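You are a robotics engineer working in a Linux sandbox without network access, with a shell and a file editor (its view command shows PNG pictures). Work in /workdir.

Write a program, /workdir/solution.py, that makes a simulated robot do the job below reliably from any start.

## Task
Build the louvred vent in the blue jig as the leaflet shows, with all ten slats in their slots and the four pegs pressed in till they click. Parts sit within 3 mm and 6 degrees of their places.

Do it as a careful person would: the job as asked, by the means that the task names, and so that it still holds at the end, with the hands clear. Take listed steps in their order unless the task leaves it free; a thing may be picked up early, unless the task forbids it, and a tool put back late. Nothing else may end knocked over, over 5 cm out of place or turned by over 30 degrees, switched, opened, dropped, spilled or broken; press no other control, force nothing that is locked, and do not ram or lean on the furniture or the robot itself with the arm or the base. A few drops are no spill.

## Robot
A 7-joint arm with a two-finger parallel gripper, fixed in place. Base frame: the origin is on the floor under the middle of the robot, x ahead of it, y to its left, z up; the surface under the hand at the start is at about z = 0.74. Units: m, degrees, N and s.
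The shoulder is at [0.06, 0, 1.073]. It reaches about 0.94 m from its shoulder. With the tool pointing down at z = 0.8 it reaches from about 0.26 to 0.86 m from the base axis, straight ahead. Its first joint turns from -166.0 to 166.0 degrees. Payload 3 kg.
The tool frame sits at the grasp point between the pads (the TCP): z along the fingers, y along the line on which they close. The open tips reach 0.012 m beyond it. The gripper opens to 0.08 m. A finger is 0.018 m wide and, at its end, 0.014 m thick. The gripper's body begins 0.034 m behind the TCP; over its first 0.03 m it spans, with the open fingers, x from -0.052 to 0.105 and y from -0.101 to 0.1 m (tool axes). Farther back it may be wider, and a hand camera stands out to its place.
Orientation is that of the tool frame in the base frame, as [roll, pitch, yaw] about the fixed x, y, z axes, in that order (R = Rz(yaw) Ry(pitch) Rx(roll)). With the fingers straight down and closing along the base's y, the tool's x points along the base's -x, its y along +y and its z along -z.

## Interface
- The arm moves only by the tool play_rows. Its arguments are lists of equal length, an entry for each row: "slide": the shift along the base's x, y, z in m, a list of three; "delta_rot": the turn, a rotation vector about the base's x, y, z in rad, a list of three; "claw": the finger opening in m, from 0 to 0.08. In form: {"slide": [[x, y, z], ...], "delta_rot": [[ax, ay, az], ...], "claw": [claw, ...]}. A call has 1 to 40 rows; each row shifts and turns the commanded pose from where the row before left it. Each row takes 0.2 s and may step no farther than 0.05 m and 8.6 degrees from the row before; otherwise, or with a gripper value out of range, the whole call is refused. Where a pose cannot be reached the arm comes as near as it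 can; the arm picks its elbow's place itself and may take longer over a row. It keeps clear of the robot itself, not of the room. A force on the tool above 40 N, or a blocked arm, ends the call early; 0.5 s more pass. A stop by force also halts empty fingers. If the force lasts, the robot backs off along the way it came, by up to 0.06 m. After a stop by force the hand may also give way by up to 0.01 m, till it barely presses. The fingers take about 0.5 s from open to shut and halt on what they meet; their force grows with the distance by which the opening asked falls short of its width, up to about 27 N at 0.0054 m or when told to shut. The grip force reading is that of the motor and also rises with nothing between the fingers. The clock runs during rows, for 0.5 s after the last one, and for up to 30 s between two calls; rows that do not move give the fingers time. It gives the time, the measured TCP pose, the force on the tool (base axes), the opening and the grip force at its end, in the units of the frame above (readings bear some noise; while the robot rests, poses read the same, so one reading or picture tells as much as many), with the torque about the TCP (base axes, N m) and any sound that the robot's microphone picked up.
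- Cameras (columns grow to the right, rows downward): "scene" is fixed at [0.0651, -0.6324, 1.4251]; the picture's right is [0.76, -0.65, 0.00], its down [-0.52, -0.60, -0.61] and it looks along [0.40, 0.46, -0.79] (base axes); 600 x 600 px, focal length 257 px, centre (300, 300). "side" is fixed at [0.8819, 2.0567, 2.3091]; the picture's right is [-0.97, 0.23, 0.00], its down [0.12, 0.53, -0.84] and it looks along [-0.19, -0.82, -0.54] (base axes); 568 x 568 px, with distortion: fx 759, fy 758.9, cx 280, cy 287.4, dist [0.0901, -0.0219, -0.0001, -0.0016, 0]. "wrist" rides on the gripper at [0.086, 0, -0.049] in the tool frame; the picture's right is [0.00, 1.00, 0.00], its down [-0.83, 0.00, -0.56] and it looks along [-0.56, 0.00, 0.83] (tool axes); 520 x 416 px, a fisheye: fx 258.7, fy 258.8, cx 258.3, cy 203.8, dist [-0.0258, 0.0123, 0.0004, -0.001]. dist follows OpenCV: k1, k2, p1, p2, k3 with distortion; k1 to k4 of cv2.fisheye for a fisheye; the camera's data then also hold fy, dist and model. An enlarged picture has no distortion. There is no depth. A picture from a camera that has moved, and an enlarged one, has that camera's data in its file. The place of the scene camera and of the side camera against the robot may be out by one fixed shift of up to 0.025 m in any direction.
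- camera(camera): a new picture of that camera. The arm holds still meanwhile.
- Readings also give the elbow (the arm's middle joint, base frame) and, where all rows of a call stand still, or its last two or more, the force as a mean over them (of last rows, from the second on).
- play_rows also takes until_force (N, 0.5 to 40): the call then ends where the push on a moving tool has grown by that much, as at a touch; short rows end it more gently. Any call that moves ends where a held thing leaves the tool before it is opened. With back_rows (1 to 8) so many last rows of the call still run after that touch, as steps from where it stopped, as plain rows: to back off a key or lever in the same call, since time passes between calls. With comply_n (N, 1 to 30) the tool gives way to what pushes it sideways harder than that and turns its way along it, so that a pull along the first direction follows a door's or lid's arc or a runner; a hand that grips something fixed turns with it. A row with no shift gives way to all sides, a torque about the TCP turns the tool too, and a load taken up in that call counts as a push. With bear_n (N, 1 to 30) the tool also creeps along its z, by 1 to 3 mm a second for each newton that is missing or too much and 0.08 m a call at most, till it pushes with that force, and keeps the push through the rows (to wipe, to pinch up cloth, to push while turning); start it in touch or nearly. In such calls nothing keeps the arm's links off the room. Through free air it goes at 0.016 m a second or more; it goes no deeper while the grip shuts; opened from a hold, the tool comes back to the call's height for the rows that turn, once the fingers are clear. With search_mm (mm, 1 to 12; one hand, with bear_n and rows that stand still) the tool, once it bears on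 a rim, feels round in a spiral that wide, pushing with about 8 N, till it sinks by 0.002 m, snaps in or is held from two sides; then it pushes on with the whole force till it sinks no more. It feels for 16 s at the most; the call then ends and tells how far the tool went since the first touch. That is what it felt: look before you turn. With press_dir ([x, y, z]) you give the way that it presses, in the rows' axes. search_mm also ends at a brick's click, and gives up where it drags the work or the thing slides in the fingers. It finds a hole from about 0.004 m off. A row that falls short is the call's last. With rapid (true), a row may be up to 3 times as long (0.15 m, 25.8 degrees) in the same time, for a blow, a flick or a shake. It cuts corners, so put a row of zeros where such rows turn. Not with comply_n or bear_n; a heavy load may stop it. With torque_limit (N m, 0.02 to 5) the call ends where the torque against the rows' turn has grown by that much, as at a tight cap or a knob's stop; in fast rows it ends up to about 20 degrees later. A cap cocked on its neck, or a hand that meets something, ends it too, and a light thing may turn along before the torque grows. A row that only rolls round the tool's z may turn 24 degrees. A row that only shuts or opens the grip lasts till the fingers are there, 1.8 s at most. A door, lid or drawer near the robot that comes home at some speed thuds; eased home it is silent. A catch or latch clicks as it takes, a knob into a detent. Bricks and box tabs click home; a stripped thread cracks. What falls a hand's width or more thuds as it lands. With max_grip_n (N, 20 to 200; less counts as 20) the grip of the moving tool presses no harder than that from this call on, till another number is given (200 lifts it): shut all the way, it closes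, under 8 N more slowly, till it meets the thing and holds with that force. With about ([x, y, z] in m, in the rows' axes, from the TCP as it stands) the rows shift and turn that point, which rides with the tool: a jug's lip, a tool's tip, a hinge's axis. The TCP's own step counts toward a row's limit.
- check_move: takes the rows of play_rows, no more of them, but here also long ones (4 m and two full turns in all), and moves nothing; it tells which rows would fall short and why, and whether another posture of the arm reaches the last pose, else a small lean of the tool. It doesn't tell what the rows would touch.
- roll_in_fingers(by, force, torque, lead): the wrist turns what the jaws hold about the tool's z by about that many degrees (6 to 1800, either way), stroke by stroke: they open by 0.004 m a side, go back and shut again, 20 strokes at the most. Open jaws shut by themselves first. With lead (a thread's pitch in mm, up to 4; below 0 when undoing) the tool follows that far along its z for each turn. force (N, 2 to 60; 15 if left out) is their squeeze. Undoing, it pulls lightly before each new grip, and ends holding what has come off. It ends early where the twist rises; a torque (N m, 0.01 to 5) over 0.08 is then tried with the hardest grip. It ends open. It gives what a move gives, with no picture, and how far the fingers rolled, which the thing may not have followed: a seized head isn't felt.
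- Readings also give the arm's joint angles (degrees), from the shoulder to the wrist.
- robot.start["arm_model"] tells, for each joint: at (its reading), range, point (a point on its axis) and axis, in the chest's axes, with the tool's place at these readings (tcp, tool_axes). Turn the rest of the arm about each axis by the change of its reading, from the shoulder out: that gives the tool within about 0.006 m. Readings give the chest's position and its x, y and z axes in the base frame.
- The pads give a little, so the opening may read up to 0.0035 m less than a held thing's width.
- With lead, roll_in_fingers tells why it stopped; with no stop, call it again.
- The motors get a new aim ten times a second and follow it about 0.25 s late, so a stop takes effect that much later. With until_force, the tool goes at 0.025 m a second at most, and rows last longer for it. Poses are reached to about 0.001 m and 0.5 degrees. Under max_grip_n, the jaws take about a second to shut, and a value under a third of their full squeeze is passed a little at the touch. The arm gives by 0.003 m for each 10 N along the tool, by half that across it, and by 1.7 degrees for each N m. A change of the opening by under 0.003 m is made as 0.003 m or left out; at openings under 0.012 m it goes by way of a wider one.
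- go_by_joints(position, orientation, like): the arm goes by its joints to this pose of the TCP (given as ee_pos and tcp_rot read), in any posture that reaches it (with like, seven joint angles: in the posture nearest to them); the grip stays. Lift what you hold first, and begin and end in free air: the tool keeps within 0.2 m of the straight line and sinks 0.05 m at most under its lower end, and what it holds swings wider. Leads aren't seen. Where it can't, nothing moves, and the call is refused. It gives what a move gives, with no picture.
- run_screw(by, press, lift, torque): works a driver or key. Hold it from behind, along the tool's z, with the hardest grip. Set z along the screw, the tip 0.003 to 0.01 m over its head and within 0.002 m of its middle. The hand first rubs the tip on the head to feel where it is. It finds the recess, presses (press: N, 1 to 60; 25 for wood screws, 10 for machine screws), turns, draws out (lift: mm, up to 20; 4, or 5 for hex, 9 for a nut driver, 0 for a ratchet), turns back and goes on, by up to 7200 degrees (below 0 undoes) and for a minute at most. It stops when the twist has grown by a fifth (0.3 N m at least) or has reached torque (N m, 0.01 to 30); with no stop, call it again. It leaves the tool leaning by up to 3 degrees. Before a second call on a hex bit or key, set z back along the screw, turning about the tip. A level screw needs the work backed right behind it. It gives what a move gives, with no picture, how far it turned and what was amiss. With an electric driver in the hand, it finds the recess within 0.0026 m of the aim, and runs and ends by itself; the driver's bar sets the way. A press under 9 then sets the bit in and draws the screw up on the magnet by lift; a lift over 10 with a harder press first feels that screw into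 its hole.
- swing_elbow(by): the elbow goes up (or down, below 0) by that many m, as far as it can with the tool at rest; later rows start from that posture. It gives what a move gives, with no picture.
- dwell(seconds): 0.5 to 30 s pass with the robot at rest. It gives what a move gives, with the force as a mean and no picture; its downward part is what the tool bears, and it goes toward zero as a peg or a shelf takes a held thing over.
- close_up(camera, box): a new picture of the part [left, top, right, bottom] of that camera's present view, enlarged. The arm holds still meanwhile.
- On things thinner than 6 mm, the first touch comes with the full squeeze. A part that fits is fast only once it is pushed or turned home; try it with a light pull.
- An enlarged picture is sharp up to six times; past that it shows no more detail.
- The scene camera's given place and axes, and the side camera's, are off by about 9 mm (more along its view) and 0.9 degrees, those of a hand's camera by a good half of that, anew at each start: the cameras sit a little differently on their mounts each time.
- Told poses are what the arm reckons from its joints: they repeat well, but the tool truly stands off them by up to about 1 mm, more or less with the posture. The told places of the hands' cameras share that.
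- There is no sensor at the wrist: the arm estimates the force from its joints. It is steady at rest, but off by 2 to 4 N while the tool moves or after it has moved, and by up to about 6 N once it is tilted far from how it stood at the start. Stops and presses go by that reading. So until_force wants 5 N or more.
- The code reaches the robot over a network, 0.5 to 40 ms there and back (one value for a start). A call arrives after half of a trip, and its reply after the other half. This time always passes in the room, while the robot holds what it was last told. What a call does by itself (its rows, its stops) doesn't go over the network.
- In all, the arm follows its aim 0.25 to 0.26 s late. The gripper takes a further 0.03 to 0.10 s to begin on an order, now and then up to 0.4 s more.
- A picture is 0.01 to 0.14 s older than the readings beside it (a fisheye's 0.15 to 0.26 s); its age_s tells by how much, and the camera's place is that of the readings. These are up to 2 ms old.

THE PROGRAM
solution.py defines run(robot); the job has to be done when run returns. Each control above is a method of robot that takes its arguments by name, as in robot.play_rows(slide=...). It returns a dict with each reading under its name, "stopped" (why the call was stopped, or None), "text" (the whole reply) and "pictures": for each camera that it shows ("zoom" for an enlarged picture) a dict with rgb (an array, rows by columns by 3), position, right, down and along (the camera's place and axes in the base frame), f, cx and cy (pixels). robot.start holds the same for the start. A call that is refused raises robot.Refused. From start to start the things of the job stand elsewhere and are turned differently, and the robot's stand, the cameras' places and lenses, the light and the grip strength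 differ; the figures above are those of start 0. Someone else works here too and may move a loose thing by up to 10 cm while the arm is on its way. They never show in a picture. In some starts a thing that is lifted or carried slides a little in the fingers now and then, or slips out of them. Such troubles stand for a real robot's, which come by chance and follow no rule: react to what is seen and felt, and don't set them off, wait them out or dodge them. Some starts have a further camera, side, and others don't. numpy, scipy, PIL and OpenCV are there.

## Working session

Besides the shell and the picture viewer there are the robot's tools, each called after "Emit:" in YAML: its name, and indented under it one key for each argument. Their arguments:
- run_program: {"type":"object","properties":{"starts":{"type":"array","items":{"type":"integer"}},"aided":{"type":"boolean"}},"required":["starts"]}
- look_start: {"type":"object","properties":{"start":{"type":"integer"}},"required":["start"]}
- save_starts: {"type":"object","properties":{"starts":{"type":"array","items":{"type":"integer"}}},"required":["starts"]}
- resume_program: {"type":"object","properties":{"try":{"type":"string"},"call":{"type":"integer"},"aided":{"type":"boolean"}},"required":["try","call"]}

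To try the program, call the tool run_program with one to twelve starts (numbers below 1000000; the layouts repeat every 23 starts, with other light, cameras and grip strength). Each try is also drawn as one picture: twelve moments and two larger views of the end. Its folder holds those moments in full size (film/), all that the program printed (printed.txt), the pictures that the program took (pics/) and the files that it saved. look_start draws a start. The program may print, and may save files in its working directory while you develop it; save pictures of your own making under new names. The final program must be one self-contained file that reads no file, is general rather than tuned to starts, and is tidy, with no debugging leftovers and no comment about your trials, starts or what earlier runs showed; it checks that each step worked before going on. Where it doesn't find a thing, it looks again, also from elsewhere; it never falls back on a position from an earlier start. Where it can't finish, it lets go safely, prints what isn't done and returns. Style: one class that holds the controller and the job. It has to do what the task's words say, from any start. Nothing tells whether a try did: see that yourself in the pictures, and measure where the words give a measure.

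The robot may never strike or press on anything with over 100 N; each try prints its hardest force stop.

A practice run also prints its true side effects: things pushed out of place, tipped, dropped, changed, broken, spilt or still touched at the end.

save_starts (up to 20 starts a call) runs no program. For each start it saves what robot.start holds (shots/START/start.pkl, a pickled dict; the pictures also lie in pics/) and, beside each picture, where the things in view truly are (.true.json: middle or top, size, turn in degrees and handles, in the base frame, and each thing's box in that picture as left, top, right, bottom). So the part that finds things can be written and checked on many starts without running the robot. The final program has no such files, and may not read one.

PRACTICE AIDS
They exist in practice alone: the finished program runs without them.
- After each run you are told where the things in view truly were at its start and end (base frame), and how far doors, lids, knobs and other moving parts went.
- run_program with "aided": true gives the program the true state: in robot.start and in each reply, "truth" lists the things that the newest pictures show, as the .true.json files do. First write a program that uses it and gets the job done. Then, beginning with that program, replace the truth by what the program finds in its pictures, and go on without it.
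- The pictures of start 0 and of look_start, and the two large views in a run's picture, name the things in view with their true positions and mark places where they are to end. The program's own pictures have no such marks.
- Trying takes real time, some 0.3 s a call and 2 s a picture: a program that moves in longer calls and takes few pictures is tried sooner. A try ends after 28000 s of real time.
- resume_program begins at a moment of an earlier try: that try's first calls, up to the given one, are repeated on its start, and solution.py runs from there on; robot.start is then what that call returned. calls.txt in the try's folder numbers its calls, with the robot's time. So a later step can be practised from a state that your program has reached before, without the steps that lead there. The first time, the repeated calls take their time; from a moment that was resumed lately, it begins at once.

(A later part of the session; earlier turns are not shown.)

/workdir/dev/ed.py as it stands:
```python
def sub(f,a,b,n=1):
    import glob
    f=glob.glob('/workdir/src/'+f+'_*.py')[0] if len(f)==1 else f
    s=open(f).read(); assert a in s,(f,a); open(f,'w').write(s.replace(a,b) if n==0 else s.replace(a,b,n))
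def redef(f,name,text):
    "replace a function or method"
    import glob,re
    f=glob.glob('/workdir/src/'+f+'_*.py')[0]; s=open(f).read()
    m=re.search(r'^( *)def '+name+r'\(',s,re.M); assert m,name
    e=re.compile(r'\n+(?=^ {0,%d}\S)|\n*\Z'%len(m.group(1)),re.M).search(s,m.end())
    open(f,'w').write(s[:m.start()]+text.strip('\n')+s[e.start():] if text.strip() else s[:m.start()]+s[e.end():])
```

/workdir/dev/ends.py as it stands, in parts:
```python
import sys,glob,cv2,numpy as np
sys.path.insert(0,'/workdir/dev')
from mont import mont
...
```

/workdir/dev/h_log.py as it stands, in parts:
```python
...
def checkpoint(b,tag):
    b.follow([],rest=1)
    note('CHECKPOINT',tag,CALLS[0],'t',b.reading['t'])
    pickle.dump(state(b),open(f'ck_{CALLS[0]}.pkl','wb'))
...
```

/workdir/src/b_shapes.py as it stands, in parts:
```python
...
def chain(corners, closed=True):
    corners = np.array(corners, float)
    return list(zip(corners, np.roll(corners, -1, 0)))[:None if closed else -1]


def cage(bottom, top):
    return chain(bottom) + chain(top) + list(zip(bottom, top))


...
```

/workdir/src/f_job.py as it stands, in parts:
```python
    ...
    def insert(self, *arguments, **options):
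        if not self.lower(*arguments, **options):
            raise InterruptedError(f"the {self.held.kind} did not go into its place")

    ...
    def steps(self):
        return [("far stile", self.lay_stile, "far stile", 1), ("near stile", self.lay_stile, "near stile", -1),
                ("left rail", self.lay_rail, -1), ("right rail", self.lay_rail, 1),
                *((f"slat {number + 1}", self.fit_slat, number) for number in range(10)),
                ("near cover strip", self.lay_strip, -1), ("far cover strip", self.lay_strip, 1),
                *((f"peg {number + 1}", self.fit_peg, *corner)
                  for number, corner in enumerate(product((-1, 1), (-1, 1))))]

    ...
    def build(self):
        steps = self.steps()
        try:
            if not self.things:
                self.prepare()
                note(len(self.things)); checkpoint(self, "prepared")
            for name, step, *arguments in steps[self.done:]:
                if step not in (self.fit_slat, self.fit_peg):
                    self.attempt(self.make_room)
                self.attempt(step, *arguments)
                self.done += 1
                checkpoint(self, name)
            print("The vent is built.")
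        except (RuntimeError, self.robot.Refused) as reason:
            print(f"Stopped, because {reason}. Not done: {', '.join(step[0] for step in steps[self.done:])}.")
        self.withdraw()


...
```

View /tmp/a.png

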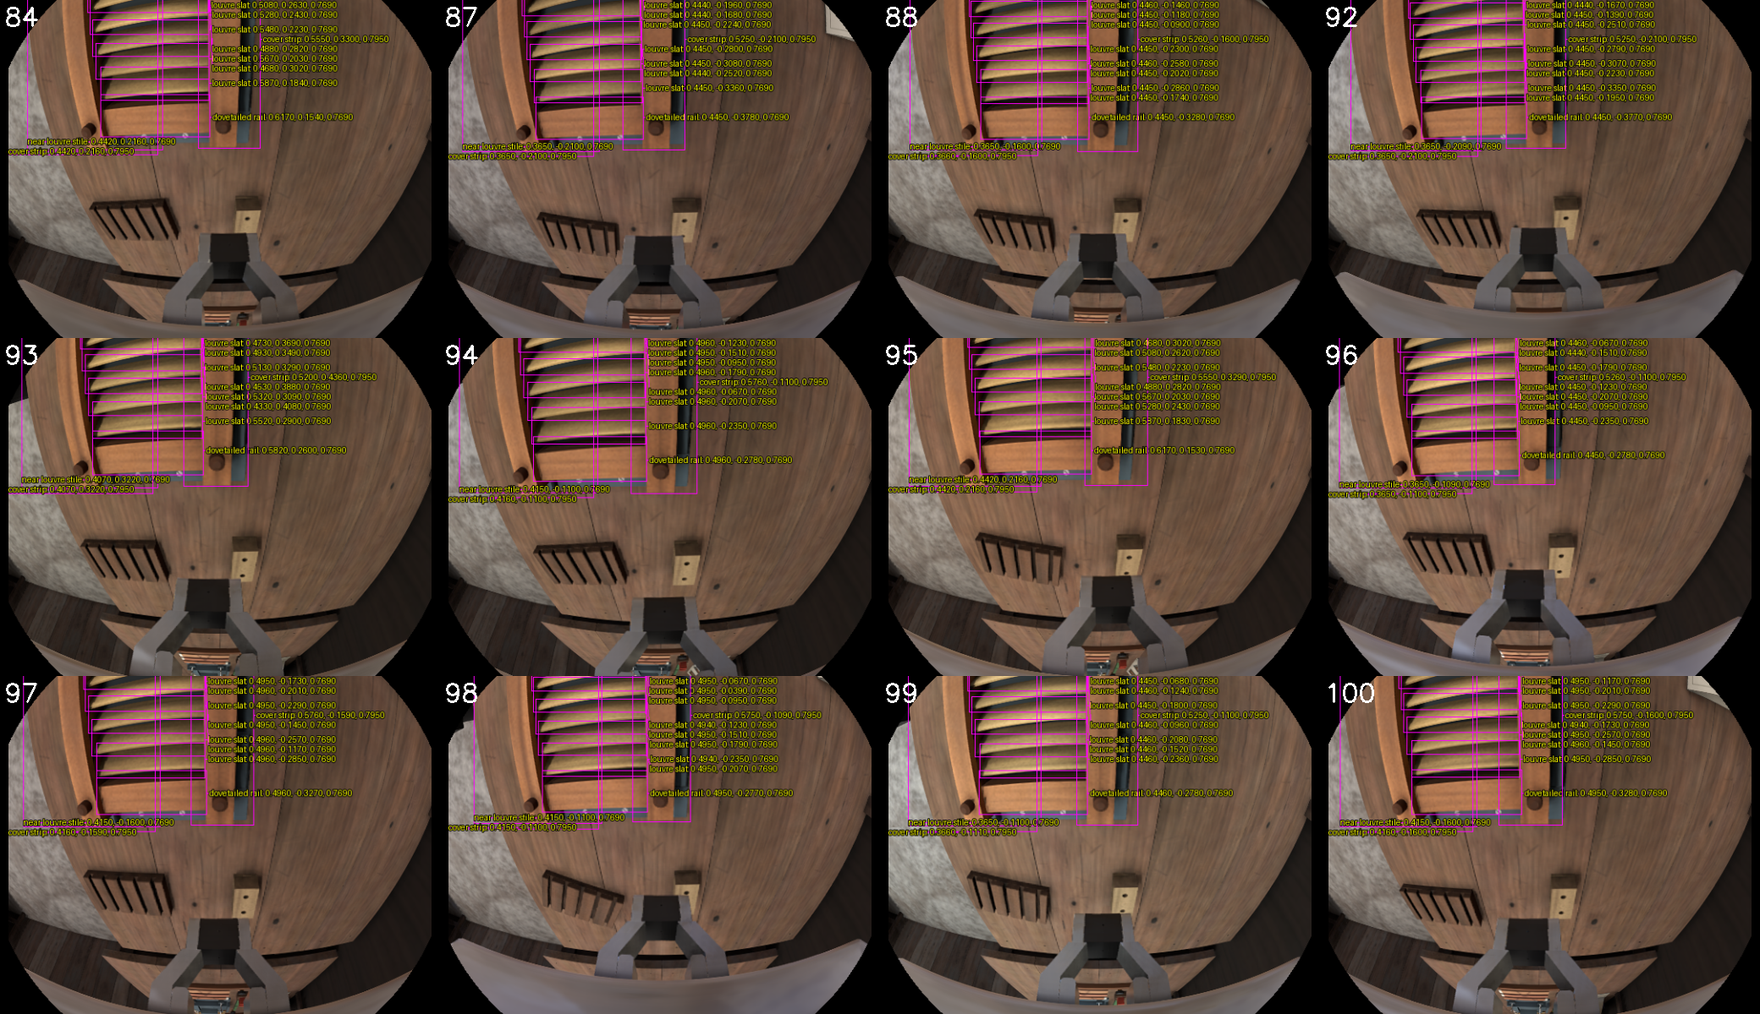

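```bash
cd /workdir; cat dev/final.py; python3 dev/final.py; wc solution.py; python3 -m pyflakes solution.py 2>&1 | head; cat > dev/unused.py <<'E'
import ast,re,collections
src=open('/workdir/solution.py').read(); t=ast.parse(src)
words=collections.Counter(re.findall(r'[A-Za-z_]\w*',src))
for n in ast.walk(t):
    if isinstance(n,ast.FunctionDef):
        if words[n.name]<2: print('unused def',n.name)
        st={x.id for x in ast.walk(n) if isinstance(x,ast.Name) and isinstance(x.ctx,ast.Store)}|{a.arg for a in n.args.args}
        ld={x.id for x in ast.walk(n) if isinstance(x,ast.Name) and isinstance(x.ctx,ast.Load)}
        if st-ld-{'_','self'}: print(n.name,st-ld-{'_','self'})
for n in t.body:
    if isinstance(n,ast.Assign):
        for x in ast.walk(n):
            if isinstance(x,ast.Name) and isinstance(x.ctx,ast.Store) and words[x.id]<2: print('unused const',x.id)
    if isinstance(n,(ast.Import,ast.ImportFrom)):
        for a in n.names:
            if words[(a.asname or a.name)]<2: print('unused import',a.name)
at=collections.defaultdict(set)
for x in ast.walk(t):
    if isinstance(x,ast.Attribute): at[x.attr].add(type(x.ctx).__name__)
print('stored only',[k for k,v in at.items() if v=={'Store'}])
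E
python3 dev/unused.py; cat src/a_head.py; sed -n 1,137p src/d_arm.py; sed -n 164,213p src/d_arm.py
```

```text
import glob,re,ast
src=''.join(open(f).read() for f in sorted(glob.glob('/workdir/src/*.py')))
out=[l for l in src.split('\n') if not re.search(r'\b(note|checkpoint)\(',l)]
text='\n'.join(out); ast.parse(text)
open('/workdir/solution.py','w').write(text)
print(len(out),'lines; long:',[i+1 for i,l in enumerate(out) if len(l)>120])
1948 lines; long: []
  1947  12626 103454 solution.py
python3.13: No module named pyflakes
unused def cage
unused def run
unused def __init__
build {'name'}
stored only []
"""Builds the louvred vent in the blue jig: stiles, rails, slats, cover strips, pegs.

Everything is found with the wrist camera, by fitting models of the parts to the edges in
its pictures. Lengths are in mm and angles in degrees; a pose is a 4 x 4 matrix. The jig's
frame has its origin on the middle of the base plate, x along the stiles to the robot's
right and y away from the robot.
"""
from contextlib import suppress
from functools import cache
from itertools import product
from types import SimpleNamespace as Item

import cv2
import numpy as np
from scipy.optimize import least_squares
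from scipy.spatial import ConvexHull
from scipy.spatial.transform import Rotation

# ---------------------------------------------------------------- poses


def shift(x=0.0, y=0.0, z=0.0):
    pose = np.eye(4)
    pose[:3, 3] = x, y, z
    return pose


def posed(rotation, place=(0, 0, 0)):
    pose = shift(*place)
    pose[:3, :3] = rotation
    return pose


def turn(axis, degrees):
    return posed(Rotation.from_euler(axis, degrees, degrees=True).as_matrix())


def twist(vector):
    """The pose given by a shift and a rotation vector (rad)."""
    return posed(Rotation.from_rotvec(vector[3:]).as_matrix(), vector[:3])


def inverse(pose):
    return posed(pose[:3, :3].T, -pose[:3, :3].T @ pose[:3, 3])


def about(point, pose):
    """The same turn, made about the point."""
    return shift(*point) @ pose @ inverse(shift(*point))


def carry(pose, points):
    return np.asarray(points, float) @ pose[:3, :3].T + pose[:3, 3]


def rotvec(pose):
    return Rotation.from_matrix(pose[:3, :3]).as_rotvec()


def apart(first, second):
    """Distance and angle between two poses."""
    angle = np.linalg.norm(rotvec(inverse(first) @ second))
    return np.linalg.norm(first[:3, 3] - second[:3, 3]), np.degrees(angle)


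def bearing(vector):
    return np.degrees(np.arctan2(vector[1], vector[0]))


def wrap(degrees, period=360.0):
    return (degrees + period / 2) % period - period / 2


def unit(vectors):
    return vectors / np.maximum(np.linalg.norm(vectors, axis=-1, keepdims=True), 1e-12)


def box(pose, low, high):
    """A box as one array: three columns of axes, its middle and its half sizes."""
    low, high = np.array(low, float), np.array(high, float)
    return np.c_[pose[:3, :3], carry(pose, (low + high) / 2), np.abs(high - low) / 2]


def carry_boxes(poses, boxes):
    """The boxes at every pose; each pose may have a set of its own."""
    poses = np.array(poses)
    moved = np.array(boxes) + np.zeros((len(poses), 1, 1, 1))
    moved[..., :4] = poses[:, None, :3, :3] @ moved[..., :4]
    moved[..., 3] += poses[:, None, :3, 3]
    return moved


def gaps(boxes, others, enough=40.0):
    """How far each box keeps from all the others at least; below zero where they overlap."""
    result = np.full(boxes.shape[:-2], enough)
    for other in others:
        axes = other[:, :3].T @ boxes[..., :3]
        middle = (boxes[..., 3] - other[:, 3]) @ other[:, :3]
        near = (np.abs(middle) - other[:, 4] - (np.abs(axes) @ boxes[..., 4:])[..., 0]).max(-1) < result
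        own = axes[near].transpose(0, 2, 1)
        fixed = np.broadcast_to(np.eye(3), own.shape)
        lines = np.hstack([own, fixed, unit(np.cross(own[:, None], fixed[:, :, None]).reshape(-1, 9, 3) + 1e-9)])
        spread = np.abs(lines) @ other[:, 4:] + np.abs(lines @ axes[near]) @ boxes[near][..., 4:]
        result[near] = np.minimum(result[near], (np.abs(lines @ middle[near][..., None]) - spread).max((1, 2)))
    return result


# ---------------------------------------------------------------- the robot

BENCH_GUESS = 740.0
BENCH_MIDDLE, BENCH_HALF = np.array([0, 70]), np.array([640, 300])  # in the jig's frame
SEARCH_MIDDLE, SEARCH_HALF = np.array([0, 110]), np.array([660, 360])
HOVER = 55.0
SHUNNED = 12.0  # what a grasp costs more once it has failed
UP = np.array([0.0, 0.0, 1.0])
TRIES = np.vstack([(0, 0), ring(0, 0, 0, 1, 6)[:, :2], ring(0, 0, 0, 2, 10)[:, :2], (0, 0)])
SLAT_TRIES = 1.2 * np.array([(0, 0), (0, 1), (0, -1), (1, 0), (-1, 0), (0, 2), (0, -2), (0, 3), (0, -3)])
SHOULDER = np.array([60.0, 0.0])
CAMERA_MOUNT = shift(86, 0, -49) @ turn("y", -34.175) @ turn("z", 90)


def line(start, end, step=25.0):
    """Poses on the straight way between two of the same attitude."""
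    way = end[:3, 3] - start[:3, 3]
    count = int(np.ceil(np.linalg.norm(way) / step - 1e-3))
    return [shift(*way * (k + 1) / count) @ start for k in range(count)]


def raised(tool, height, radii=(0, np.inf)):
    """The pose, moved as far as it takes to be that high and within these distances of the shoulder."""
    out = tool[:2, 3] - SHOULDER
    return posed(tool[:3, :3], (*SHOULDER + unit(out) * np.clip(np.linalg.norm(out), *radii), max(tool[2, 3], height)))


def way_out(tool):
    """The steepest way up in the plane of the pads, for each mm of height."""
    way = UP - tool[2, 1] * tool[:3, 1]
    return way / way[2]


def heading_of(tool):
    """How far the tool is turned about the vertical, whatever its lean."""
    _, _, z, w = Rotation.from_matrix((tool @ DOWN)[:3, :3]).as_quat()
    return np.degrees(2 * np.arctan2(z, w))


class VentBuilder:
    """The controller and the job."""

    def __init__(self, robot):
        self.robot = robot
        self.start = self.reading = robot.start
        self.lens = robot.start["pictures"]["wrist"]
        self.aim = self.tool
        self.opening = 80.0
        self.mount = CAMERA_MOUNT
        self.bench = BENCH_GUESS
        self.jig = None
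        self.bench_hue = None
        self.things = []  # the loose things and the parts that are built in
        self.fixtures = []  # boxes
        self.lost = []
        self.berths = []  # where slats stood in the racks
        self.held = None
        self.snapped = False
        self.done = 0

    # ------------------------------------------------------------ kinematics

    @property
    def tool(self):
        attitude = Rotation.from_euler("xyz", self.reading["tcp_rot"], degrees=True)
        return posed(attitude.as_matrix(), 1000 * np.array(self.reading["ee_pos"]))

    @property
    def width(self):
        return 1000 * self.reading["gripper_width"]

    @property
    def joints(self):
        return np.array(self.reading["joint angles"], float)

    def arm_chain(self, joints):
        """The tool's poses, the Jacobians and the joints' places (m, rad) for rows of joint angles."""
        model = self.start["arm_model"]
        rotation = np.tile(np.array(self.start["chest axes"], float).T, (len(joints), 1, 1))
        origin = np.tile(np.array(self.start["chest position"], float), (len(joints), 1))
        axes, points = [], []
        for k, (axis, point) in enumerate(zip(unit(np.array(model["axis"])), np.array(model["point"]))):
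            axes.append(rotation @ axis)
            points.append(rotation @ point + origin)
            angles = np.radians(joints[:, k] - model["at"][k])
            rotation = rotation @ Rotation.from_rotvec(angles[:, None] * axis).as_matrix()
            origin = points[-1] - rotation @ point
        place = rotation @ np.array(model["tcp"]) + origin
        columns = [np.hstack([np.cross(axis, place - point), axis]) for axis, point in zip(axes, points)]
        return rotation @ np.array(model["tool_axes"]).T, place, np.stack(columns, -1), np.stack(points, 1)

    def postures(self, tools):
        """Elbow-up joint angles for tool poses, and the room (degrees) they leave to the limits."""
        tools = np.array(tools)
        low, high = np.array(self.start["arm_model"]["range"], float).T
        low[3:5], high[4] = (38, -125), 125  # clear of the arm's full stretch and of a wrist turned over
        joints = np.tile([0.0, 10, 0, 120, 0, 55, 0], (len(tools), 1))
        joints[:, 0] = bearing([tools[:, 0, 3] - 60, tools[:, 1, 3]])
        middle = (low[6] + high[6]) / 2
        joints[:, 6] = middle + wrap(joints[:, 0] - [heading_of(tool) for tool in tools] - middle)
        for step in range(40):
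            rotation, place, jacobian, _ = self.arm_chain(joints)
            error = np.hstack([tools[:, :3, 3] / 1000 - place,
                               Rotation.from_matrix(tools[:, :3, :3] @ rotation.transpose(0, 2, 1)).as_rotvec()])
            wish = 0.3 * ((low + 20 - joints).clip(0) - (joints - high + 20).clip(0))
            wish[:, 2] -= 0.1 * joints[:, 2]
            wish = np.radians(wish)[..., None] * (step < 32)
            back = jacobian.transpose(0, 2, 1)
            move = wish + back @ np.linalg.solve(jacobian @ back + 1e-4 * np.eye(6), error[..., None] - jacobian @ wish)
            move = np.degrees(move[..., 0])
            joints = (joints + move / np.maximum(1, np.abs(move).max(1, keepdims=True) / 20)).clip(low, high)
        room = np.minimum(joints - low, high - joints).min(1)
        return joints, np.where(np.abs(error).max(1) < 2e-3, room, -1.0)

    def obstacles(self, skip=None, frame_height=None):
        """Boxes round all that stands on the bench now, or will once the frame is built; the bench first."""
        things = [thing for thing in self.things if thing is not skip and thing is not self.held]
        boxes = [box(shift(z=self.bench), (-2000, -2000, -400), (2000, 2000, 0)), *self.fixtures]
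        if frame_height:
            things = [thing for thing in things if thing.kind in ("peg", "block", "rack", "leaflet")]
            boxes.append(box(self.jig, (-199, -96, 0), (199, 96, frame_height)))
        return boxes + [bounds(thing.kind, thing.pose) for thing in things]

    def assess(self, tools, hands=None, obstacles=None):
        """For each tool pose: the joints, their room, and the gap that arm, hand and load keep to things."""
        joints, room = self.postures(tools)
        if hands is None:
            load = [bounds(self.held.kind, self.held.grip)] if self.held else []
            hands = hand_boxes(round(self.held.width if load else self.opening)) + load
        points = 1000 * self.arm_chain(joints)[3]
        along = unit(points[:, 3] - points[:, 4])
        across = unit(np.cross(along, points[:, 6] - points[:, 4]))
        forearm = np.stack([along, across, np.cross(along, across), points[:, 4] + 125 * along,
                            np.tile((175, 75, 55), (len(joints), 1))], -1)
        boxes = np.hstack([carry_boxes(tools, hands), forearm[:, None]])
        return joints, room, gaps(boxes, obstacles or self.obstacles()).min(1)

    def follow(self, path, pace=35.0, spin=7.0, rest=0, **options):
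        """Moves through the poses at `pace` mm and `spin` degrees a row; False if it ends early."""
        rows, last = [], self.aim
        for pose in path:
            distance, angle = apart(last, pose)
            count = int(max(1, np.ceil(distance / pace), np.ceil(angle / spin)))
            rows += [np.r_[(pose[:3, 3] - last[:3, 3]) / 1000, rotvec(pose @ inverse(last))] / count] * count
            last = pose
        rows = np.array(rows + [np.zeros(6)] * rest)
        for first in range(0, len(rows), 40):
            part = rows[first:first + 40]
            self.take_reading(self.robot.play_rows(slide=part[:, :3].tolist(), delta_rot=part[:, 3:].tolist(),
                                                   claw=[self.opening / 1000] * len(part), **options))
            if self.reading["stopped"] or "out of reach" in self.reading["text"]:
                self.aim = self.tool
                return False
        self.aim = last
        return True

    def route(self, start, goal, goal_joints):
        """Poses on an arc round the robot, with the attitudes that an even turn of the joints gives."""
        change = goal_joints - self.joints
        count = int(max(apart(start, goal)[0] / 28, np.abs(change).max() / 7)) + 1
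        shares = np.arange(1, count)[:, None] / count
        first, last = (np.r_[bearing(pose[:2, 3] - SHOULDER), np.linalg.norm(pose[:2, 3] - SHOULDER), pose[2, 3]]
                       for pose in (start, goal))
        places = [carry(shift(*SHOULDER, height) @ turn("z", angle), (radius, 0, 0))
                  for angle, radius, height in first + shares * (last - first)]
        attitudes = self.arm_chain(self.joints + shares * change)[0] if places else []
        return [*map(posed, attitudes, places), goal]

    def take_posture(self):
        """Brings back the elbow, which wanders as the arm follows rows, if the hand can swing freely."""
        if abs(self.joints[2]) > 80:
            self.follow([raised(self.aim, self.bench + 130), raised(self.aim, self.bench + 260, (400, 560))], pace=15)
        for height in (0, 60, 130):
            goal = shift(z=height) @ self.aim
            (posture,), (room,) = self.postures([goal])
            if np.abs(posture - self.joints).max() < 25:
                return
            attitudes, places, *_ = self.arm_chain(np.linspace(self.joints, posture, 12))
            if room >= 0 and self.assess([*map(posed, attitudes, 1000 * places)])[2].min() > 35:
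                note("posture", height, self.joints, posture)
                attitude = Rotation.from_matrix(goal[:3, :3]).as_euler("xyz", degrees=True)
                with suppress(self.robot.Refused):
                    self.take_reading(self.robot.go_by_joints(position=(goal[:3, 3] / 1000).tolist(),
                                                              orientation=attitude.tolist(), like=posture.tolist()))
                    self.aim = self.tool if self.reading["stopped"] else goal
                return
```

```bash
cd /workdir; grep -n "cage" -r src dev/*.py | head; sed -n 1,210p src/b_shapes.py; sed -n 283,400p src/b_shapes.py
```

```text
src/b_shapes.py:42:def cage(bottom, top):
dev/valid_031.py:147:def cage(bottom, top):
# ---------------------------------------------------------------- models of the parts

JIG_THICKNESS = 8.8
PLATE = np.array([135, 64.4, 5])  # a corner of the raised middle of the jig
STILE_Y, RAIL_X, FRAME_TOP, STRIP_TOP = 80.0, 168.0, 40.0, 52.0
SLOT_LEAN = 40.0
SLOT_X = 28.0 * (np.arange(10) - 4.5)  # middles of the slots, half way up a stile
SLAT_HALF = np.array([74.5, 3.0, 18.0])
RACK_PITCH, RACK_FLOOR, RACK_TOP = 32.65, 12.0, 22.0
PEG_PROFILE = ((-44, 2.5), (-38, 4.0), (0, 4.0)), ((0, 8.0), (12, 8.0), (16, 4.2))
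FINGER_TIP = 12.0
FLIPS = (0, 180)
DOWN = posed(np.diag([-1.0, 1.0, -1.0]))  # fingers down, camera looking towards +x
PAD = shift(z=-3.4)  # the tool's place from the middle of its pads
SLIDES = [shift(x, 0, z) for x, z in product(np.arange(-8, 8.1, 0.4), np.arange(-2, 10, 0.4))]
PIVOTS = [shift(z=6 + z) @ turn("y", angle) @ shift(z=-6)
          for z, angle in product(np.arange(-4, 8, 0.5), range(-14, 15))]


def rectangle(x0, x1, y0, y1, z):
    return np.array([[x0, y0, z], [x1, y0, z], [x1, y1, z], [x0, y1, z]], float)


def cuboid(x0, x1, y0, y1, z0, z1):
    return np.vstack([rectangle(x0, x1, y0, y1, z0), rectangle(x0, x1, y0, y1, z1)])


def ring(x, y, z, radius, corners=16):
    angle = np.arange(corners) * 2 * np.pi / corners
    return np.c_[x + radius * np.cos(angle), y + radius * np.sin(angle), np.full(corners, z)]


def level(corners, z):
    return np.c_[np.array(corners, float), np.full(len(corners), z)]


def chain(corners, closed=True):
    corners = np.array(corners, float)
    return list(zip(corners, np.roll(corners, -1, 0)))[:None if closed else -1]


def cage(bottom, top):
    return chain(bottom) + chain(top) + list(zip(bottom, top))


def beads(start, end, step):
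    count = max(1, int(np.linalg.norm(end - start) / step))
    return start + (np.arange(count)[:, None] + 0.5) / count * (end - start)


def make_shape(colour, solids, creases=(), step=2.0):
    """A body made of convex solids. Its outline is told by colour, its creases by shade.

    `rims` holds points on the solids' edges, with the edge's direction and the normals of
    the two faces; `creases` holds points and directions.
    """
    planes, rims = [], []
    for corners in solids:
        hull = ConvexHull(corners)
        planes.append(np.unique(hull.equations.round(6), axis=0))
        for face, others in enumerate(hull.neighbors):
            for k, other in enumerate(others):
                normals = hull.equations[[face, other], :3]
                if face < other and normals[0] @ normals[1] < 0.9999:
                    a, b = corners[np.delete(hull.simplices[face], k)]
                    rims += [[point, unit(b - a), *normals] for point in beads(a, b, step)]
    lines = [[point, unit(b - a)] for a, b in creases for point in beads(a, b, step)]
    corners = np.vstack(solids)
    low, high = corners.min(0), corners.max(0)
    casing = np.c_[np.vstack([np.eye(3), -np.eye(3)]), np.r_[-high, low]]
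    return Item(colour=colour, solids=solids, planes=planes, casing=casing, corners=corners, low=low, high=high,
                rims=np.array(rims), creases=np.array(lines).reshape(-1, 2, 3))


def jig_shape():
    solids = [cuboid(-219.7, 219.7, -117.6, 117.6, -JIG_THICKNESS, 0)]
    creases = chain(solids[0][4:]) + chain(rectangle(-132.2, 132.2, -61.5, 61.5, 5))
    for mirror in ((1, 1, 1), (1, -1, 1), (-1, 1, 1), (-1, -1, 1)):
        for x0, x1, y0, y1 in ((100, 170, 95.6, 115), (198.9, 217.1, 65, 95)):
            foot = cuboid(x0, x1, y0, y1, 0, 9) * mirror
            top = rectangle(x0 + 2.8, x1 - 2.8, y0 + 2.8, y1 - 2.8, 14) * mirror
            solids.append(np.vstack([foot, top]))
            creases += chain(foot[:4]) + chain(top)
        creases += chain(ring(208.3, 29.9, 0.2, 4) * mirror)
    return make_shape("blue", solids, creases, step=4.0)


def stile_shape(side):
    """The near stile (side 1) has its slots towards +y; the far one is its mirror image."""
    slope = np.tan(np.radians(SLOT_LEAN))
    back = [(-150.55, -15), (150.55, -15), (153.9, 5), (-153.9, 5)]
    solids = [cuboid(-198, 198, -15, 15, 0, 5.7), np.vstack([level(back, 0), level(back, 40)])]
    creases = chain(level(back[:2], 40), False)
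    for end in ((1, 1, 1), (-1, 1, 1)):
        horn = [(180.45, 15), (198, 15), (198, -15), (185.45, -15)]
        socket = [(180.45, 15), (155.55, 15), (150.55, -15), (185.45, -15)]
        solids += [np.vstack([level(horn, 0), level(horn, 40)]) * end, cuboid(149, 198, -15, 15, 0, 19.9) * end]
        floor, top = level(socket, 19.9) * end, level(socket, 40) * end
        creases += chain(level(horn, 40) * end) + chain(floor) + list(zip(floor, top)) + [(top[1], top[2])]
        creases += chain(ring(RAIL_X, 0, 19.9, 4.4) * end)
    left = [(-155.55, 5.7), (-155.55, 40)]
    for x in [*SLOT_X, None]:
        right = [(155.55, 5.7), (155.55, 40)] if x is None else \
            [(x - 4.7 - 14.3 * slope, 5.7), (x - 4.7 + 17 * slope, 37), (x + 10.6, 40)]
        solids.append(np.array([(p, y, z) for p, z in left + right for y in (4.5, 15)]))
        creases += chain([(left[-1][0], 15, 40), (right[-1][0], 15, 40)], False)
        if x is not None:
            creases += chain([(x + 10.6, 15, 40), (x + 10.6, 5, 40), (x + 19, 5, 40)], False)
            left = [(x + 4.7 - 14.3 * slope, 5.7), (x + 4.7 + 17.5 * slope, 37.5), (x + 22.8, 40)]
            for wall in (left, right):
                creases += chain([(p, 15, z) for p, z in wall[:2]], False)
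    mirror = np.array([1, side, 1])
    return make_shape("orange", [s * mirror for s in solids], [(a * mirror, b * mirror) for a, b in creases])


def rail_shape():
    body = cuboid(-64.8, 64.8, -18, 18, 2, 39.7)
    solids = [np.vstack([body, rectangle(-63, 63, -16, 16, 0)])]
    creases = chain(body[4:])[::2] + list(zip(body[:4], body[4:]))
    for end in (1, -1):
        tail = [(64.8 * end, 12), (95 * end, 16.95), (95 * end, -16.95), (64.8 * end, -12)]
        solids.append(np.vstack([level(tail, 21), level(tail, 39.7)]))
        creases += chain(level(tail, 39.7), False) + chain(ring(STILE_Y * end, 0, 39.7, 4.35))
    return make_shape("orange", solids, creases)


def drilled_shape(colour, length, width, height, hole_x):
    body = cuboid(-length / 2, length / 2, -width / 2, width / 2, 0, height)
    holes = chain(ring(hole_x, 0, height, 4.5)) + chain(ring(-hole_x, 0, height, 4.5))
    return make_shape(colour, [body], chain(body[4:]) + holes)


def slat_shape():
    x, y, z = SLAT_HALF
    body, edges = cuboid(-x, x, -y, y, 2 - z, z - 2), cuboid(1 - x, x - 1, -1.5, 1.5, -z, z)
    ends = [(edges[k], edges[k + step]) for k, step in ((0, 3), (1, 1), (4, 3), (5, 1))]
    return make_shape("straw", [np.vstack([body, edges])], ends + list(zip(body, edges)), step=0.7)


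def peg_shape():
    """Stands on its point, with the origin under its head."""
    return make_shape("brown", [np.vstack([ring(0, 0, z, r, 24) for z, r in part]) for part in PEG_PROFILE], step=1.0)


def finger_shape(side):
    """One finger, with its pad's face at y = 0."""
    pad = cuboid(-10, 10, -0.5, 15, -11, 13)
    shank = np.vstack([rectangle(-10, 10, 6, 17, -8), rectangle(-12, 12, 15, 28, -27)])
    return make_shape(None, [s * (1, side, 1) for s in (pad, shank, cuboid(-12, 12, 3, 28, -45, -24))], step=6.0)


@cache
def hand_boxes(opening, width=80):
    """The hand, its camera and the wrist, in the tool's frame, with the fingers' way as they shut to `width`."""
    parts = [((-21, -93, -45), (21, 93, -34)), ((-21, -101, -100), (21, 101, -41)), ((-32, -70, -100), (32, 70, -62)),
             ((-52, -16, -84), (0, 16, -42)), ((66, -16, -85), (106, 16, -40)), ((0, -9, -100), (106, 9, -62)),
             ((-60, -85, -150), (60, 85, -100)), ((-50, -50, -265), (50, 50, -150))]
    for side in (1, -1):
        parts += [((-x, side * min(opening, width) / 2, top), (x, side * (opening / 2 + thickness), tip))
                  for x, thickness, top, tip in ((9, 14, -6, 12), (10, 20, -14, -6), (11, 27, -34, -14))]
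    return [box(np.eye(4), *part) for part in parts]


def bounds(kind, pose):
    return box(pose, SHAPES[kind].low, SHAPES[kind].high)


SHAPES = {"jig": jig_shape(), "near stile": stile_shape(1), "far stile": stile_shape(-1), "rail": rail_shape(),
          "strip": drilled_shape("orange", 396, 30, 12, RAIL_X), "block": drilled_shape("tan", 84, 40, 36, 22),
          "rack": make_shape(None, [cuboid(-56, 56, -86, 86, 0, RACK_TOP)]), "slat": slat_shape(), "peg": peg_shape(),
          "leaflet": make_shape("white", [cuboid(-225, 225, -4, 150, 0, 345)])}
FINGERS = {side: finger_shape(side) for side in (1, -1)}
PALM = make_shape(None, [cuboid(-22, 22, -101, 101, -100, -33)], step=50.0)
STOCK = {"near stile": 1, "far stile": 1, "strip": 2, "rail": 2, "slat": 10, "block": 2, "peg": 4}


@cache
def resting(kind, quarter=0):
    """How the part lies on the bench, rolled by so many quarter turns about its length."""
    if kind == "peg":
        return shift(14, 0, 7.95) @ turn("y", 84)
    corners = carry(turn("x", 90 * quarter), SHAPES[kind].corners)
    low, high = corners.min(0), corners.max(0)
    floor = RACK_FLOOR if kind == "slat" and not quarter else 0
    return shift(0, -(low[1] + high[1]) / 2, floor - low[2]) @ turn("x", 90 * quarter)


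def quarter_of(kind, pose):
    return 0 if kind == "peg" else round(bearing(pose[2, 2:0:-1]) / 90) % 4


def rolled(kind, angle, flip=0):
    """A roll about the part's length and a turn end for end, both through its middle."""
    middle = (SHAPES[kind].low + SHAPES[kind].high) / 2
    return about(middle, turn("x", angle) @ turn("y", flip))


def new_thing(kind, pose, fallen=False, inspected=False):
    return Item(kind=kind, pose=pose, built=False, fallen=fallen, inspected=inspected)


def level_peg(pose):
    """The same peg, rolled about its axis as it is at rest."""
    across = unit(np.cross([0, 0, 1], pose[:3, 2]))
    return posed(np.c_[np.cross(across, pose[:3, 2]), across, pose[:3, 2]], pose[:3, 3])


# ---------------------------------------------------------------- grasps


def tipped(kind, quarter, angle, lift=0):
    """The move, in its own frame, by which a long part is tipped over an edge towards standing upright."""
    rest, side = resting(kind, quarter), -1 if quarter == 3 else 1
    edge = (0, side * carry(rest, SHAPES[kind].corners)[:, 1].max(), 0)
    return inverse(rest) @ shift(z=lift) @ about(edge, turn("x", -side * angle)) @ rest


def horn_grasps(side, leans):
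    """Grasps along a stile at its horns, with one finger in the socket; too far out to lift it."""
    return [make_grasp(shift(189.7 * end, 13 * side, 38) @ turn("x", -side * lean) @ turn("z", heading) @ DOWN,
                       16, 27, 60 + abs(lean - 45) / 2, lifts=False)
            for end, heading, lean in product((1, -1), (90, -90), leans)]


def tippings(kind, quarter):
    """Sets of grasps with which a long part can be tipped past its balance, each with its angle and lift.

    The hand can't roll far near the bench, so it takes the part aslant, leaning the other way.
    """
    rest, side = resting(kind, quarter), -1 if quarter == 3 else 1
    if "stile" in kind and quarter != 2:
        yield horn_grasps(side, (33, 40, 50, 57)), 80, 1
    _, half, top = carry(rest, SHAPES[kind].corners).max(0)
    for lift, reach in ((5, 0.7), (10, 0.4), (16, 0.2)):
        places = [x for x in (0, 25, -25, 50, -50, 90, -90, 135, -135) if abs(x) < reach * SHAPES[kind].high[0]]
        ways = bar_grasps(kind, quarter, places, [3.5], [6], FLIPS, [0], (24, -24))
        yield [way for way in ways if side * (rest @ way.pose)[1, 2] > 0], min(66, bearing((top, 2 * half)) + 25), lift


def pressers(kind, quarter):
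    """Ways to drag a flat part along under the tips of the shut fingers."""
    rest = resting(kind, quarter)
    top = inverse(rest) @ shift(z=carry(rest, SHAPES[kind].corners)[:, 2].max() + FINGER_TIP)
    return [make_grasp(top @ turn("z", angle) @ DOWN, 0, 0, 60, lifts=False) for angle in range(0, 360, 90)]


@cache
def grasps(kind, makeshift=False, quarter=0):
    """The ways to take a part: for building it in, or makeshift ones for moving it on the bench."""
    if kind == "peg":
        return peg_grasps(makeshift)
    if kind == "slat" and makeshift:
        overlaps, rolls = (9, 5) if quarter else (12, 7), (0, 15, -15, 28, -28)
        ways = bar_grasps(kind, quarter, (0, 30, -30, 60, -60), overlaps, (11, 6), FLIPS, (0, 20), rolls)
        return ways + (pressers(kind, quarter) if quarter else [])
    if kind == "slat":
        return bar_grasps(kind, 0, [0], [12], [11], FLIPS, (0, 15, 30))
    overlaps = (9, 6.5, 2.6) if kind == "strip" else (22, 14)
    if not makeshift:
        return bar_grasps(kind, 0, (0, 20, -20, 40, -40), overlaps, (16, 6), FLIPS, (0, 12, 24, 32))
    places = (0, 40, -40) if kind == "rail" else (0, 40, -40, 90, -90, 135, -135)
    overlap, spare, rolls = (2.5, 4, (7, -7)) if kind == "strip" else (6, 10, (12, -12, 21, -21, 29, -29))
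    return (bar_grasps(kind, quarter, places, overlaps, (16, 6), FLIPS, (0, 24))
            + bar_grasps(kind, quarter, places, [overlap], [spare], FLIPS, (0, 16, 32), rolls)
            + ([] if quarter or kind == "rail" else pressers(kind, 0) if kind == "strip" else horn_grasps(0, [0])))
```

```bash
cd /workdir; cat > /tmp/e.py <<'E'
import sys; sys.path.insert(0,'/workdir/dev')
from ed import *
sub('b','''def cage(bottom, top):
    return chain(bottom) + chain(top) + list(zip(bottom, top))


''','')
sub('f','for name, step, *arguments in steps','for _, step, *arguments in steps')
sub('f','checkpoint(self, name)','checkpoint(self, steps[self.done - 1][0])')
E
python3 /tmp/e.py; for s in 81 82 83 85 86; do echo == $s; grep -a -e DROP -e SETB -e inspect -e shove -e "move aside" -e pushed runs/054_start$s/notes.txt | sed -n '/DROP/,$p' | cut -c1-190 | head -22; ls runs/054_start$s | grep ck_ | tr '\n' ' '; done; cat dev/h_p.py
```

```text
== 81
[696] DROP (3.31 49.55)
[698] SETBACK the peg slipped out of the fingers
[729] inspect peg 162 0.83 (20.47 46.24 38.17 -45.91 24.77 -114.29) 0 from (-1.55 45.14 79.9 0.01 -0.31 -135.17)
[731] move aside peg (20.47 46.24 38.17 -0.4 43.36 1.08) None
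[774] move aside peg (20.47 46.24 38.17 -0.4 43.36 1.08) None
[811] move aside peg (20.47 46.24 38.17 -0.4 43.36 1.08) None
[811] shove (20.47 46.24 38.17 -0.4 43.36 1.08) (53.46 46.34 61.24 0 40 -0) (22.46 46.34 61.24 0 40 -0)
[817]   pushed (-7 0.59 -9.05 -0.34 -0.09 0.12)
[819] SETBACK the peg had to be pushed out of a tight spot
[850] inspect peg 182 0.83 (20.1 47.28 38.67 0.35 43.42 1.39) 0 from (20.47 46.24 38.17 -0.4 43.36 1.08)
[850] move aside peg (20.1 47.28 38.67 -0.09 43.42 0.3) None
[850] shove (20.1 47.28 38.67 -0.09 43.42 0.3) (53.1 47.31 61.73 0 40 -0) (22.1 47.31 61.73 0 40 -0)
[859]   pushed (-6.31 0.72 -8.87 -0.44 -0.29 -0.11)
[861] SETBACK the peg had to be pushed out of a tight spot
[890] inspect peg 195 0.83 (19.53 47.59 39.08 0.02 42.66 0.42) 0 from (20.1 47.28 38.67 -0.09 43.42 0.3)
[890] move aside peg (19.53 47.59 39.08 -0.06 42.66 0.23) None
[890] shove (19.53 47.59 39.08 -0.06 42.66 0.23) (-1.72 49.79 62.2 -31.3 31.3 85.99) (29.28 49.79 62.2 -31.3 31.3 85.99)
[897]   pushed (0.53 19.94 -1.22 -0.23 0.07 -0.1)
[899] SETBACK the peg had to be pushed out of a tight spot
[929] inspect peg 208 0.81 (21.04 47.52 38.79 -0.39 43.49 -0.2) 0 from (19.53 47.59 39.08 -0.06 42.66 0.23)
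[929] move aside peg (21.04 47.52 38.79 -0.14 43.49 0.43) None
[929] shove (21.04 47.52 38.79 -0.14 43.49 0.43) (-0.14 49.74 61.85 -31.3 31.3 85.99) (30.86 49.74 61.85 -31.3 31.3 85.99)
ck_188.pkl ck_247.pkl ck_276.pkl ck_302.pkl ck_333.pkl ck_363.pkl ck_390.pkl ck_415.pkl ck_443.pkl ck_468.pkl ck_495.pkl ck_51.pkl ck_522.pkl ck_549.pkl ck_575.pkl ck_607.pkl ck_640.pkl ck_678.pkl ck_699.pkl ck_774.pkl ck_811.pkl ck_820.pkl ck_862.pkl ck_900.pkl ck_941.pkl ck_979.pkl == 82
[671] DROP (3.31 49.55)
[673] SETBACK the peg slipped out of the fingers
[704] inspect peg 158 0.7 (9.71 47.17 17.15 -129.75 -65.33 52.36) 0 from (-1.91 44.76 80.12 0.08 -0.25 -135.05)
[706] move aside peg (9.71 47.17 17.15 -162.3 10.08 70.4) None
[746] move aside peg (9.71 47.17 17.15 -162.3 10.08 70.4) None
[786] move aside peg (9.71 47.17 17.15 -162.3 10.08 70.4) None
[786] shove (9.71 47.17 17.15 -162.3 10.08 70.4) (58.18 44.65 50.26 0 40 -0) (27.18 44.65 50.26 0 40 -0)
[792]   pushed (-13.13 0.04 -28.69 0.02 0.21 -0.23)
[794] SETBACK the peg had to be pushed out of a tight spot
[824] inspect peg 178 0.85 (41.49 44.78 41.42 100.97 28.96 115.71) 0 from (9.71 47.17 17.15 -162.3 10.08 70.4)
[824] move aside peg (41.49 44.78 41.42 -0.14 82.26 0.12) None
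[824] shove (41.49 44.78 41.42 -0.14 82.26 0.12) (76.61 44.8 60.34 0 40 -0) (45.61 44.8 60.34 0 40 -0)
[833]   pushed (-7.34 0.19 -9.1 -0.15 0.11 -0.38)
[835] SETBACK the peg had to be pushed out of a tight spot
[865] inspect peg 191 0.83 (41.32 44.66 41.41 -3.97 81.52 -4.16) 0 from (41.49 44.78 41.42 -0.14 82.26 0.12)
[865] move aside peg (41.32 44.66 41.41 -0.21 81.59 0.2) None
[865] shove (41.32 44.66 41.41 -0.21 81.59 0.2) (76.43 44.69 60.41 0 40 -0) (45.43 44.69 60.41 0 40 -0)
[874]   pushed (-6.88 0.71 -9.15 -0.31 -0.19 -0.08)
[876] SETBACK the peg had to be pushed out of a tight spot
[907] inspect peg 204 0.83 (41.26 45.06 41.41 0.18 81.59 -0.24) 0 from (41.32 44.66 41.41 -0.21 81.59 0.2)
[907] move aside peg (41.26 45.06 41.41 0.18 81.59 -0.24) None
[907] shove (41.26 45.06 41.41 0.18 81.59 -0.24) (76.37 45.03 60.41 0 40 -0) (45.37 45.03 60.41 0 40 -0)
ck_168.pkl ck_202.pkl ck_230.pkl ck_253.pkl ck_282.pkl ck_308.pkl ck_335.pkl ck_363.pkl ck_387.pkl ck_417.pkl ck_445.pkl ck_472.pkl ck_502.pkl ck_51.pkl ck_528.pkl ck_556.pkl ck_612.pkl ck_656.pkl ck_674.pkl ck_746.pkl ck_786.pkl ck_795.pkl ck_836.pkl ck_877.pkl ck_916.pkl ck_956.pkl == 83
[771] DROP (3.31 49.55)
[773] SETBACK the peg slipped out of the fingers
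[804] inspect peg 179 0.39 (-0.74 50.93 30.06 -119.24 -49.79 5.02) 0 from (-2.44 44.7 79.15 0.41 0.22 -135.11)
[810] inspect peg 182 0.9 (31.18 14.89 36.42 -64.01 112.44 -86.62) 0 from (32.72 15 47.15 29.23 80.3 -32.46)
[812] move aside peg (31.18 14.89 36.42 36.93 103.83 -26.56) (31.83 209.99 -0.85 -15.24 83 16.92)
[923] DROP (-52.69 -8.43)
[925] SETBACK the peg slipped out of the fingers
[955] inspect peg 208 0.87 (-42.41 -7.15 36.37 79.21 -93.61 -83.96) 0 from (-44.12 -10.87 48.49 -115.01 10.19 127.82)
[955] move aside peg (-42.41 -7.15 36.37 -130.05 26.87 99.46) (78.85 196.96 -0.85 -89.46 44.92 99.36)
ck_1018.pkl ck_225.pkl ck_255.pkl ck_284.pkl ck_311.pkl ck_338.pkl ck_365.pkl ck_392.pkl ck_422.pkl ck_455.pkl ck_486.pkl ck_50.pkl ck_514.pkl ck_539.pkl ck_567.pkl ck_594.pkl ck_653.pkl ck_712.pkl ck_751.pkl ck_774.pkl ck_872.pkl ck_907.pkl ck_926.pkl == 85
[780] DROP (3.31 49.55)
[782] SETBACK the peg slipped out of the fingers
[813] inspect peg 187 0.54 (-4.41 46.33 21.78 -121.74 -71.36 63.74) 0 from (-1.52 44.77 79.52 -0.01 0.03 -134.87)
[819] inspect peg 190 0.85 (43.45 49.28 42.04 11.86 80.97 21.65) 0 from (44 48 47.15 0 84 0)
[821] move aside peg (43.45 49.28 42.04 -3.37 81.17 3.97) None
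[862] move aside peg (43.45 49.28 42.04 -3.37 81.17 3.97) None
[903] move aside peg (43.45 49.28 42.04 -3.37 81.17 3.97) None
[903] shove (43.45 49.28 42.04 -3.37 81.17 3.97) (76.34 52.05 61.09 -31.3 31.3 85.99) (45.34 52.05 61.09 -31.3 31.3 85.99)
[911]   pushed (1.23 -22.99 -0.91 0.18 -0.22 0.12)
[913] SETBACK the peg had to be pushed out of a tight spot
[942] inspect peg 210 0.78 (40.89 48.86 41.52 -3.87 81.61 3.4) 0 from (43.45 49.28 42.04 -3.37 81.17 3.97)
[942] move aside peg (40.89 48.86 41.52 -3.39 81.64 3.96) None
[942] shove (40.89 48.86 41.52 -3.39 81.64 3.96) (73.79 51.62 60.51 -31.3 31.3 85.99) (42.79 51.62 60.51 -31.3 31.3 85.99)
[951]   pushed (1.3 -25.34 -0.56 0.12 -0.12 0.42)
[953] SETBACK the peg had to be pushed out of a tight spot
[983] inspect peg 223 0.81 (41.07 49.06 41.54 -5.48 81.72 2.76) 0 from (40.89 48.86 41.52 -3.39 81.64 3.96)
[983] move aside peg (41.07 49.06 41.54 -3.92 81.83 4.56) None
[983] shove (41.07 49.06 41.54 -3.92 81.83 4.56) (73.97 51.91 60.5 -31.3 31.3 85.99) (42.97 51.91 60.5 -31.3 31.3 85.99)
[991]   pushed (0.11 -25.27 -1.19 0.26 -0.12 0.5)
[993] SETBACK the peg had to be pushed out of a tight spot
[1022] inspect peg 236 0.8 (40.77 48.78 41.64 -5.35 81.49 2.4) 0 from (41.07 49.06 41.54 -3.92 81.83 4.56)
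[1022] move aside peg (40.77 48.78 41.64 -3.69 81.6 4.31) None
ck_1034.pkl ck_1073.pkl ck_146.pkl ck_178.pkl ck_228.pkl ck_257.pkl ck_279.pkl ck_308.pkl ck_333.pkl ck_360.pkl ck_390.pkl ck_416.pkl ck_444.pkl ck_474.pkl ck_50.pkl ck_502.pkl ck_565.pkl ck_598.pkl ck_658.pkl ck_716.pkl ck_761.pkl ck_783.pkl ck_862.pkl ck_903.pkl ck_914.pkl ck_954.pkl ck_994.pkl == 86
[784] DROP (3.31 49.55)
[786] SETBACK the peg slipped out of the fingers
[819] inspect peg 189 0.49 (5.59 52.22 25.17 -122.42 -63.53 61.28) 0 from (-1.09 43.77 79.3 0.28 -0.06 -135.16)
[825] inspect peg 192 0.82 (43.46 50.61 41.94 -23.49 78.68 -24.41) 0 from (44 50 47.15 0 84 0)
[827] move aside peg (43.46 50.61 41.94 -1.3 81.33 1.5) None
[867] move aside peg (43.46 50.61 41.94 -1.3 81.33 1.5) None
[904] move aside peg (43.46 50.61 41.94 -1.3 81.33 1.5) None
[904] shove (43.46 50.61 41.94 -1.3 81.33 1.5) (76.38 53.02 60.97 -31.3 31.3 85.99) (45.38 53.02 60.97 -31.3 31.3 85.99)
[911]   pushed (0.48 -22.62 -1.7 0.23 -0.09 0.31)
[913] SETBACK the peg had to be pushed out of a tight spot
[943] inspect peg 212 0.84 (40.97 49.42 41.94 -0.61 81.33 0.69) 0 from (43.46 50.61 41.94 -1.3 81.33 1.5)
[943] move aside peg (40.97 49.42 41.94 -0.61 81.33 0.69) None
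[943] shove (40.97 49.42 41.94 -0.61 81.33 0.69) (73.89 51.71 60.97 -31.3 31.3 85.99) (42.89 51.71 60.97 -31.3 31.3 85.99)
[951]   pushed (0.46 -25.81 -0.14 0.02 -0.29 0.08)
[953] SETBACK the peg had to be pushed out of a tight spot
[982] inspect peg 225 0.88 (41.02 50.52 42.13 -56.36 65.95 -63.07) 0 from (40.97 49.42 41.94 -0.61 81.33 0.69)
[982] move aside peg (41.02 50.52 42.13 -1.36 81.27 1.57) None
[982] shove (41.02 50.52 42.13 -1.36 81.27 1.57) (73.93 52.94 61.17 -31.3 31.3 85.99) (42.93 52.94 61.17 -31.3 31.3 85.99)
[990]   pushed (0.87 -25.27 -1.36 0.29 -0.09 0.23)
[992] SETBACK the peg had to be pushed out of a tight spot
[1022] inspect peg 238 0.84 (41.16 50.83 42.13 -1.91 81.26 2.21) 0 from (41.02 50.52 42.13 -1.36 81.27 1.57)
[1022] move aside peg (41.16 50.83 42.13 -1.91 81.26 2.21) None
ck_1034.pkl ck_1074.pkl ck_119.pkl ck_212.pkl ck_276.pkl ck_305.pkl ck_332.pkl ck_357.pkl ck_387.pkl ck_414.pkl ck_444.pkl ck_476.pkl ck_506.pkl ck_52.pkl ck_537.pkl ck_567.pkl ck_604.pkl ck_636.pkl ck_669.pkl ck_728.pkl ck_770.pkl ck_787.pkl ck_867.pkl ck_904.pkl ck_914.pkl ck_954.pkl ck_993.pkl 
# deliberate peg drops over and beside the built frame
LIMIT=5
SEED=1
def run(robot):
    b = begin(robot); rng=np.random.default_rng(SEED+int(robot.start['t']*10)); fetch=b.fetch; fails=[0]
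    def fetch2(kind,t):
        thing,plan=fetch(kind,t)
        if kind=='peg' and not fails[0] and b.done%2:
            for _ in range(50):
                xy=rng.uniform((-140,-55),(140,55)); T=(plan.target if rng.random()<.6 else thing.home)@inverse(thing.grip)
                T[:3,3]=carry(b.jig,(*xy,rng.uniform(115,135)))
                _,room,gap=b.assess([T])
                if room[0]>3 and gap[0]>5: break
            b.go(T); note('DROP',xy)
            b.robot.play_rows(slide=[[0,0,0]]*6,delta_rot=[[0,0,0]]*6,claw=[.03]*6); b.set_jaws(0.0)
        return thing,plan
    b.fetch=fetch2; _ck=checkpoint
    def ck(b,tag):
        _ck(b,tag); fails[0]=fails[0]+1 if tag=='setback' else 0
        if fails[0]>=LIMIT: raise RuntimeError('dev limit')
    globals()['checkpoint']=ck
    try: b.build()
    finally: dump(b)
```

```bash
cd /workdir; grep -a -c "shove" runs/*/notes.txt | grep -v ":0"; for d in runs/043* runs/047* runs/050* runs/055*; do grep -a -A40 "SETBACK the peg slipped" $d/notes.txt | grep -a "inspect peg" | head -2 | sed "s|^|$d |" | cut -c6-190; done
```

```text
runs/044_start48/notes.txt:1
runs/046_start49/notes.txt:1
runs/053_start72/notes.txt:1
runs/054_start81/notes.txt:5
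runs/054_start82/notes.txt:5
runs/054_start85/notes.txt:5
runs/054_start86/notes.txt:5
043_start47 [117] inspect peg 41 0.83 (298.48 27.71 -0.85 11.76 83.41 -13.06) 0 from (299.16 27.21 -0.85 14.65 83.08 -16.27)
043_start47 [142] inspect peg 48 0.85 (293.03 15.84 -0.79 -9.93 83.81 12.08) 0 from (292.88 15.61 -0.9 -10.4 83.54 11.55)
043_start48 [718] inspect peg 163 0.74 (-156.46 143.75 -0.85 -110.56 18.09 122.79) 0 from (-157.16 144.79 -0.85 -109.76 19.35 121.9)
050_start70 [802] inspect peg 191 0.05 (-383.11 -8.89 40.77 23.7 56.69 -30.71) 0 from (-370.15 7.19 19.48 16.17 59.38 -27.99)
050_start70 [809] inspect peg 194 0.88 (-330.3 -21.85 -0.09 -104.57 29.59 117.84) 0 from (-330.12 -21 -0.85 -103.95 27.85 115.44)
050_start78 [836] inspect peg 192 0.85 (85.59 283.23 -0.85 19.06 82.45 -21.17) 0 from (85.16 285.21 -0.85 14.65 83.08 -16.27)
050_start80 [180] inspect peg 53 0.97 (275.64 -22.17 -0.85 44.23 75.4 -49.12) 0 from (275 -20.12 -0.85 43.66 75.62 -48.49)
055_start100 [724] inspect peg 169 0.97 (42.01 250.24 -1.32 -16.46 83.03 12.58) 0 from (41.16 250.79 -0.85 -14.65 83.08 16.27)
055_start88 [103] inspect peg 36 0.82 (-368.44 213.52 -0.32 20.19 81.76 10.15) 0 from (-368 216 -0.85 0 84 0)
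055_start88 [162] inspect peg 47 0.83 (324.43 199.74 -0.96 -114.8 10.95 127.49) 0 from (324.43 199.82 -0.96 -114.76 11.01 127.46)
055_start96 [665] inspect peg 149 0.95 (-376.76 3.14 -0.81 106.23 25.26 -117.31) 0 from (-376.12 3 -0.85 103.95 27.85 -115.44)
```

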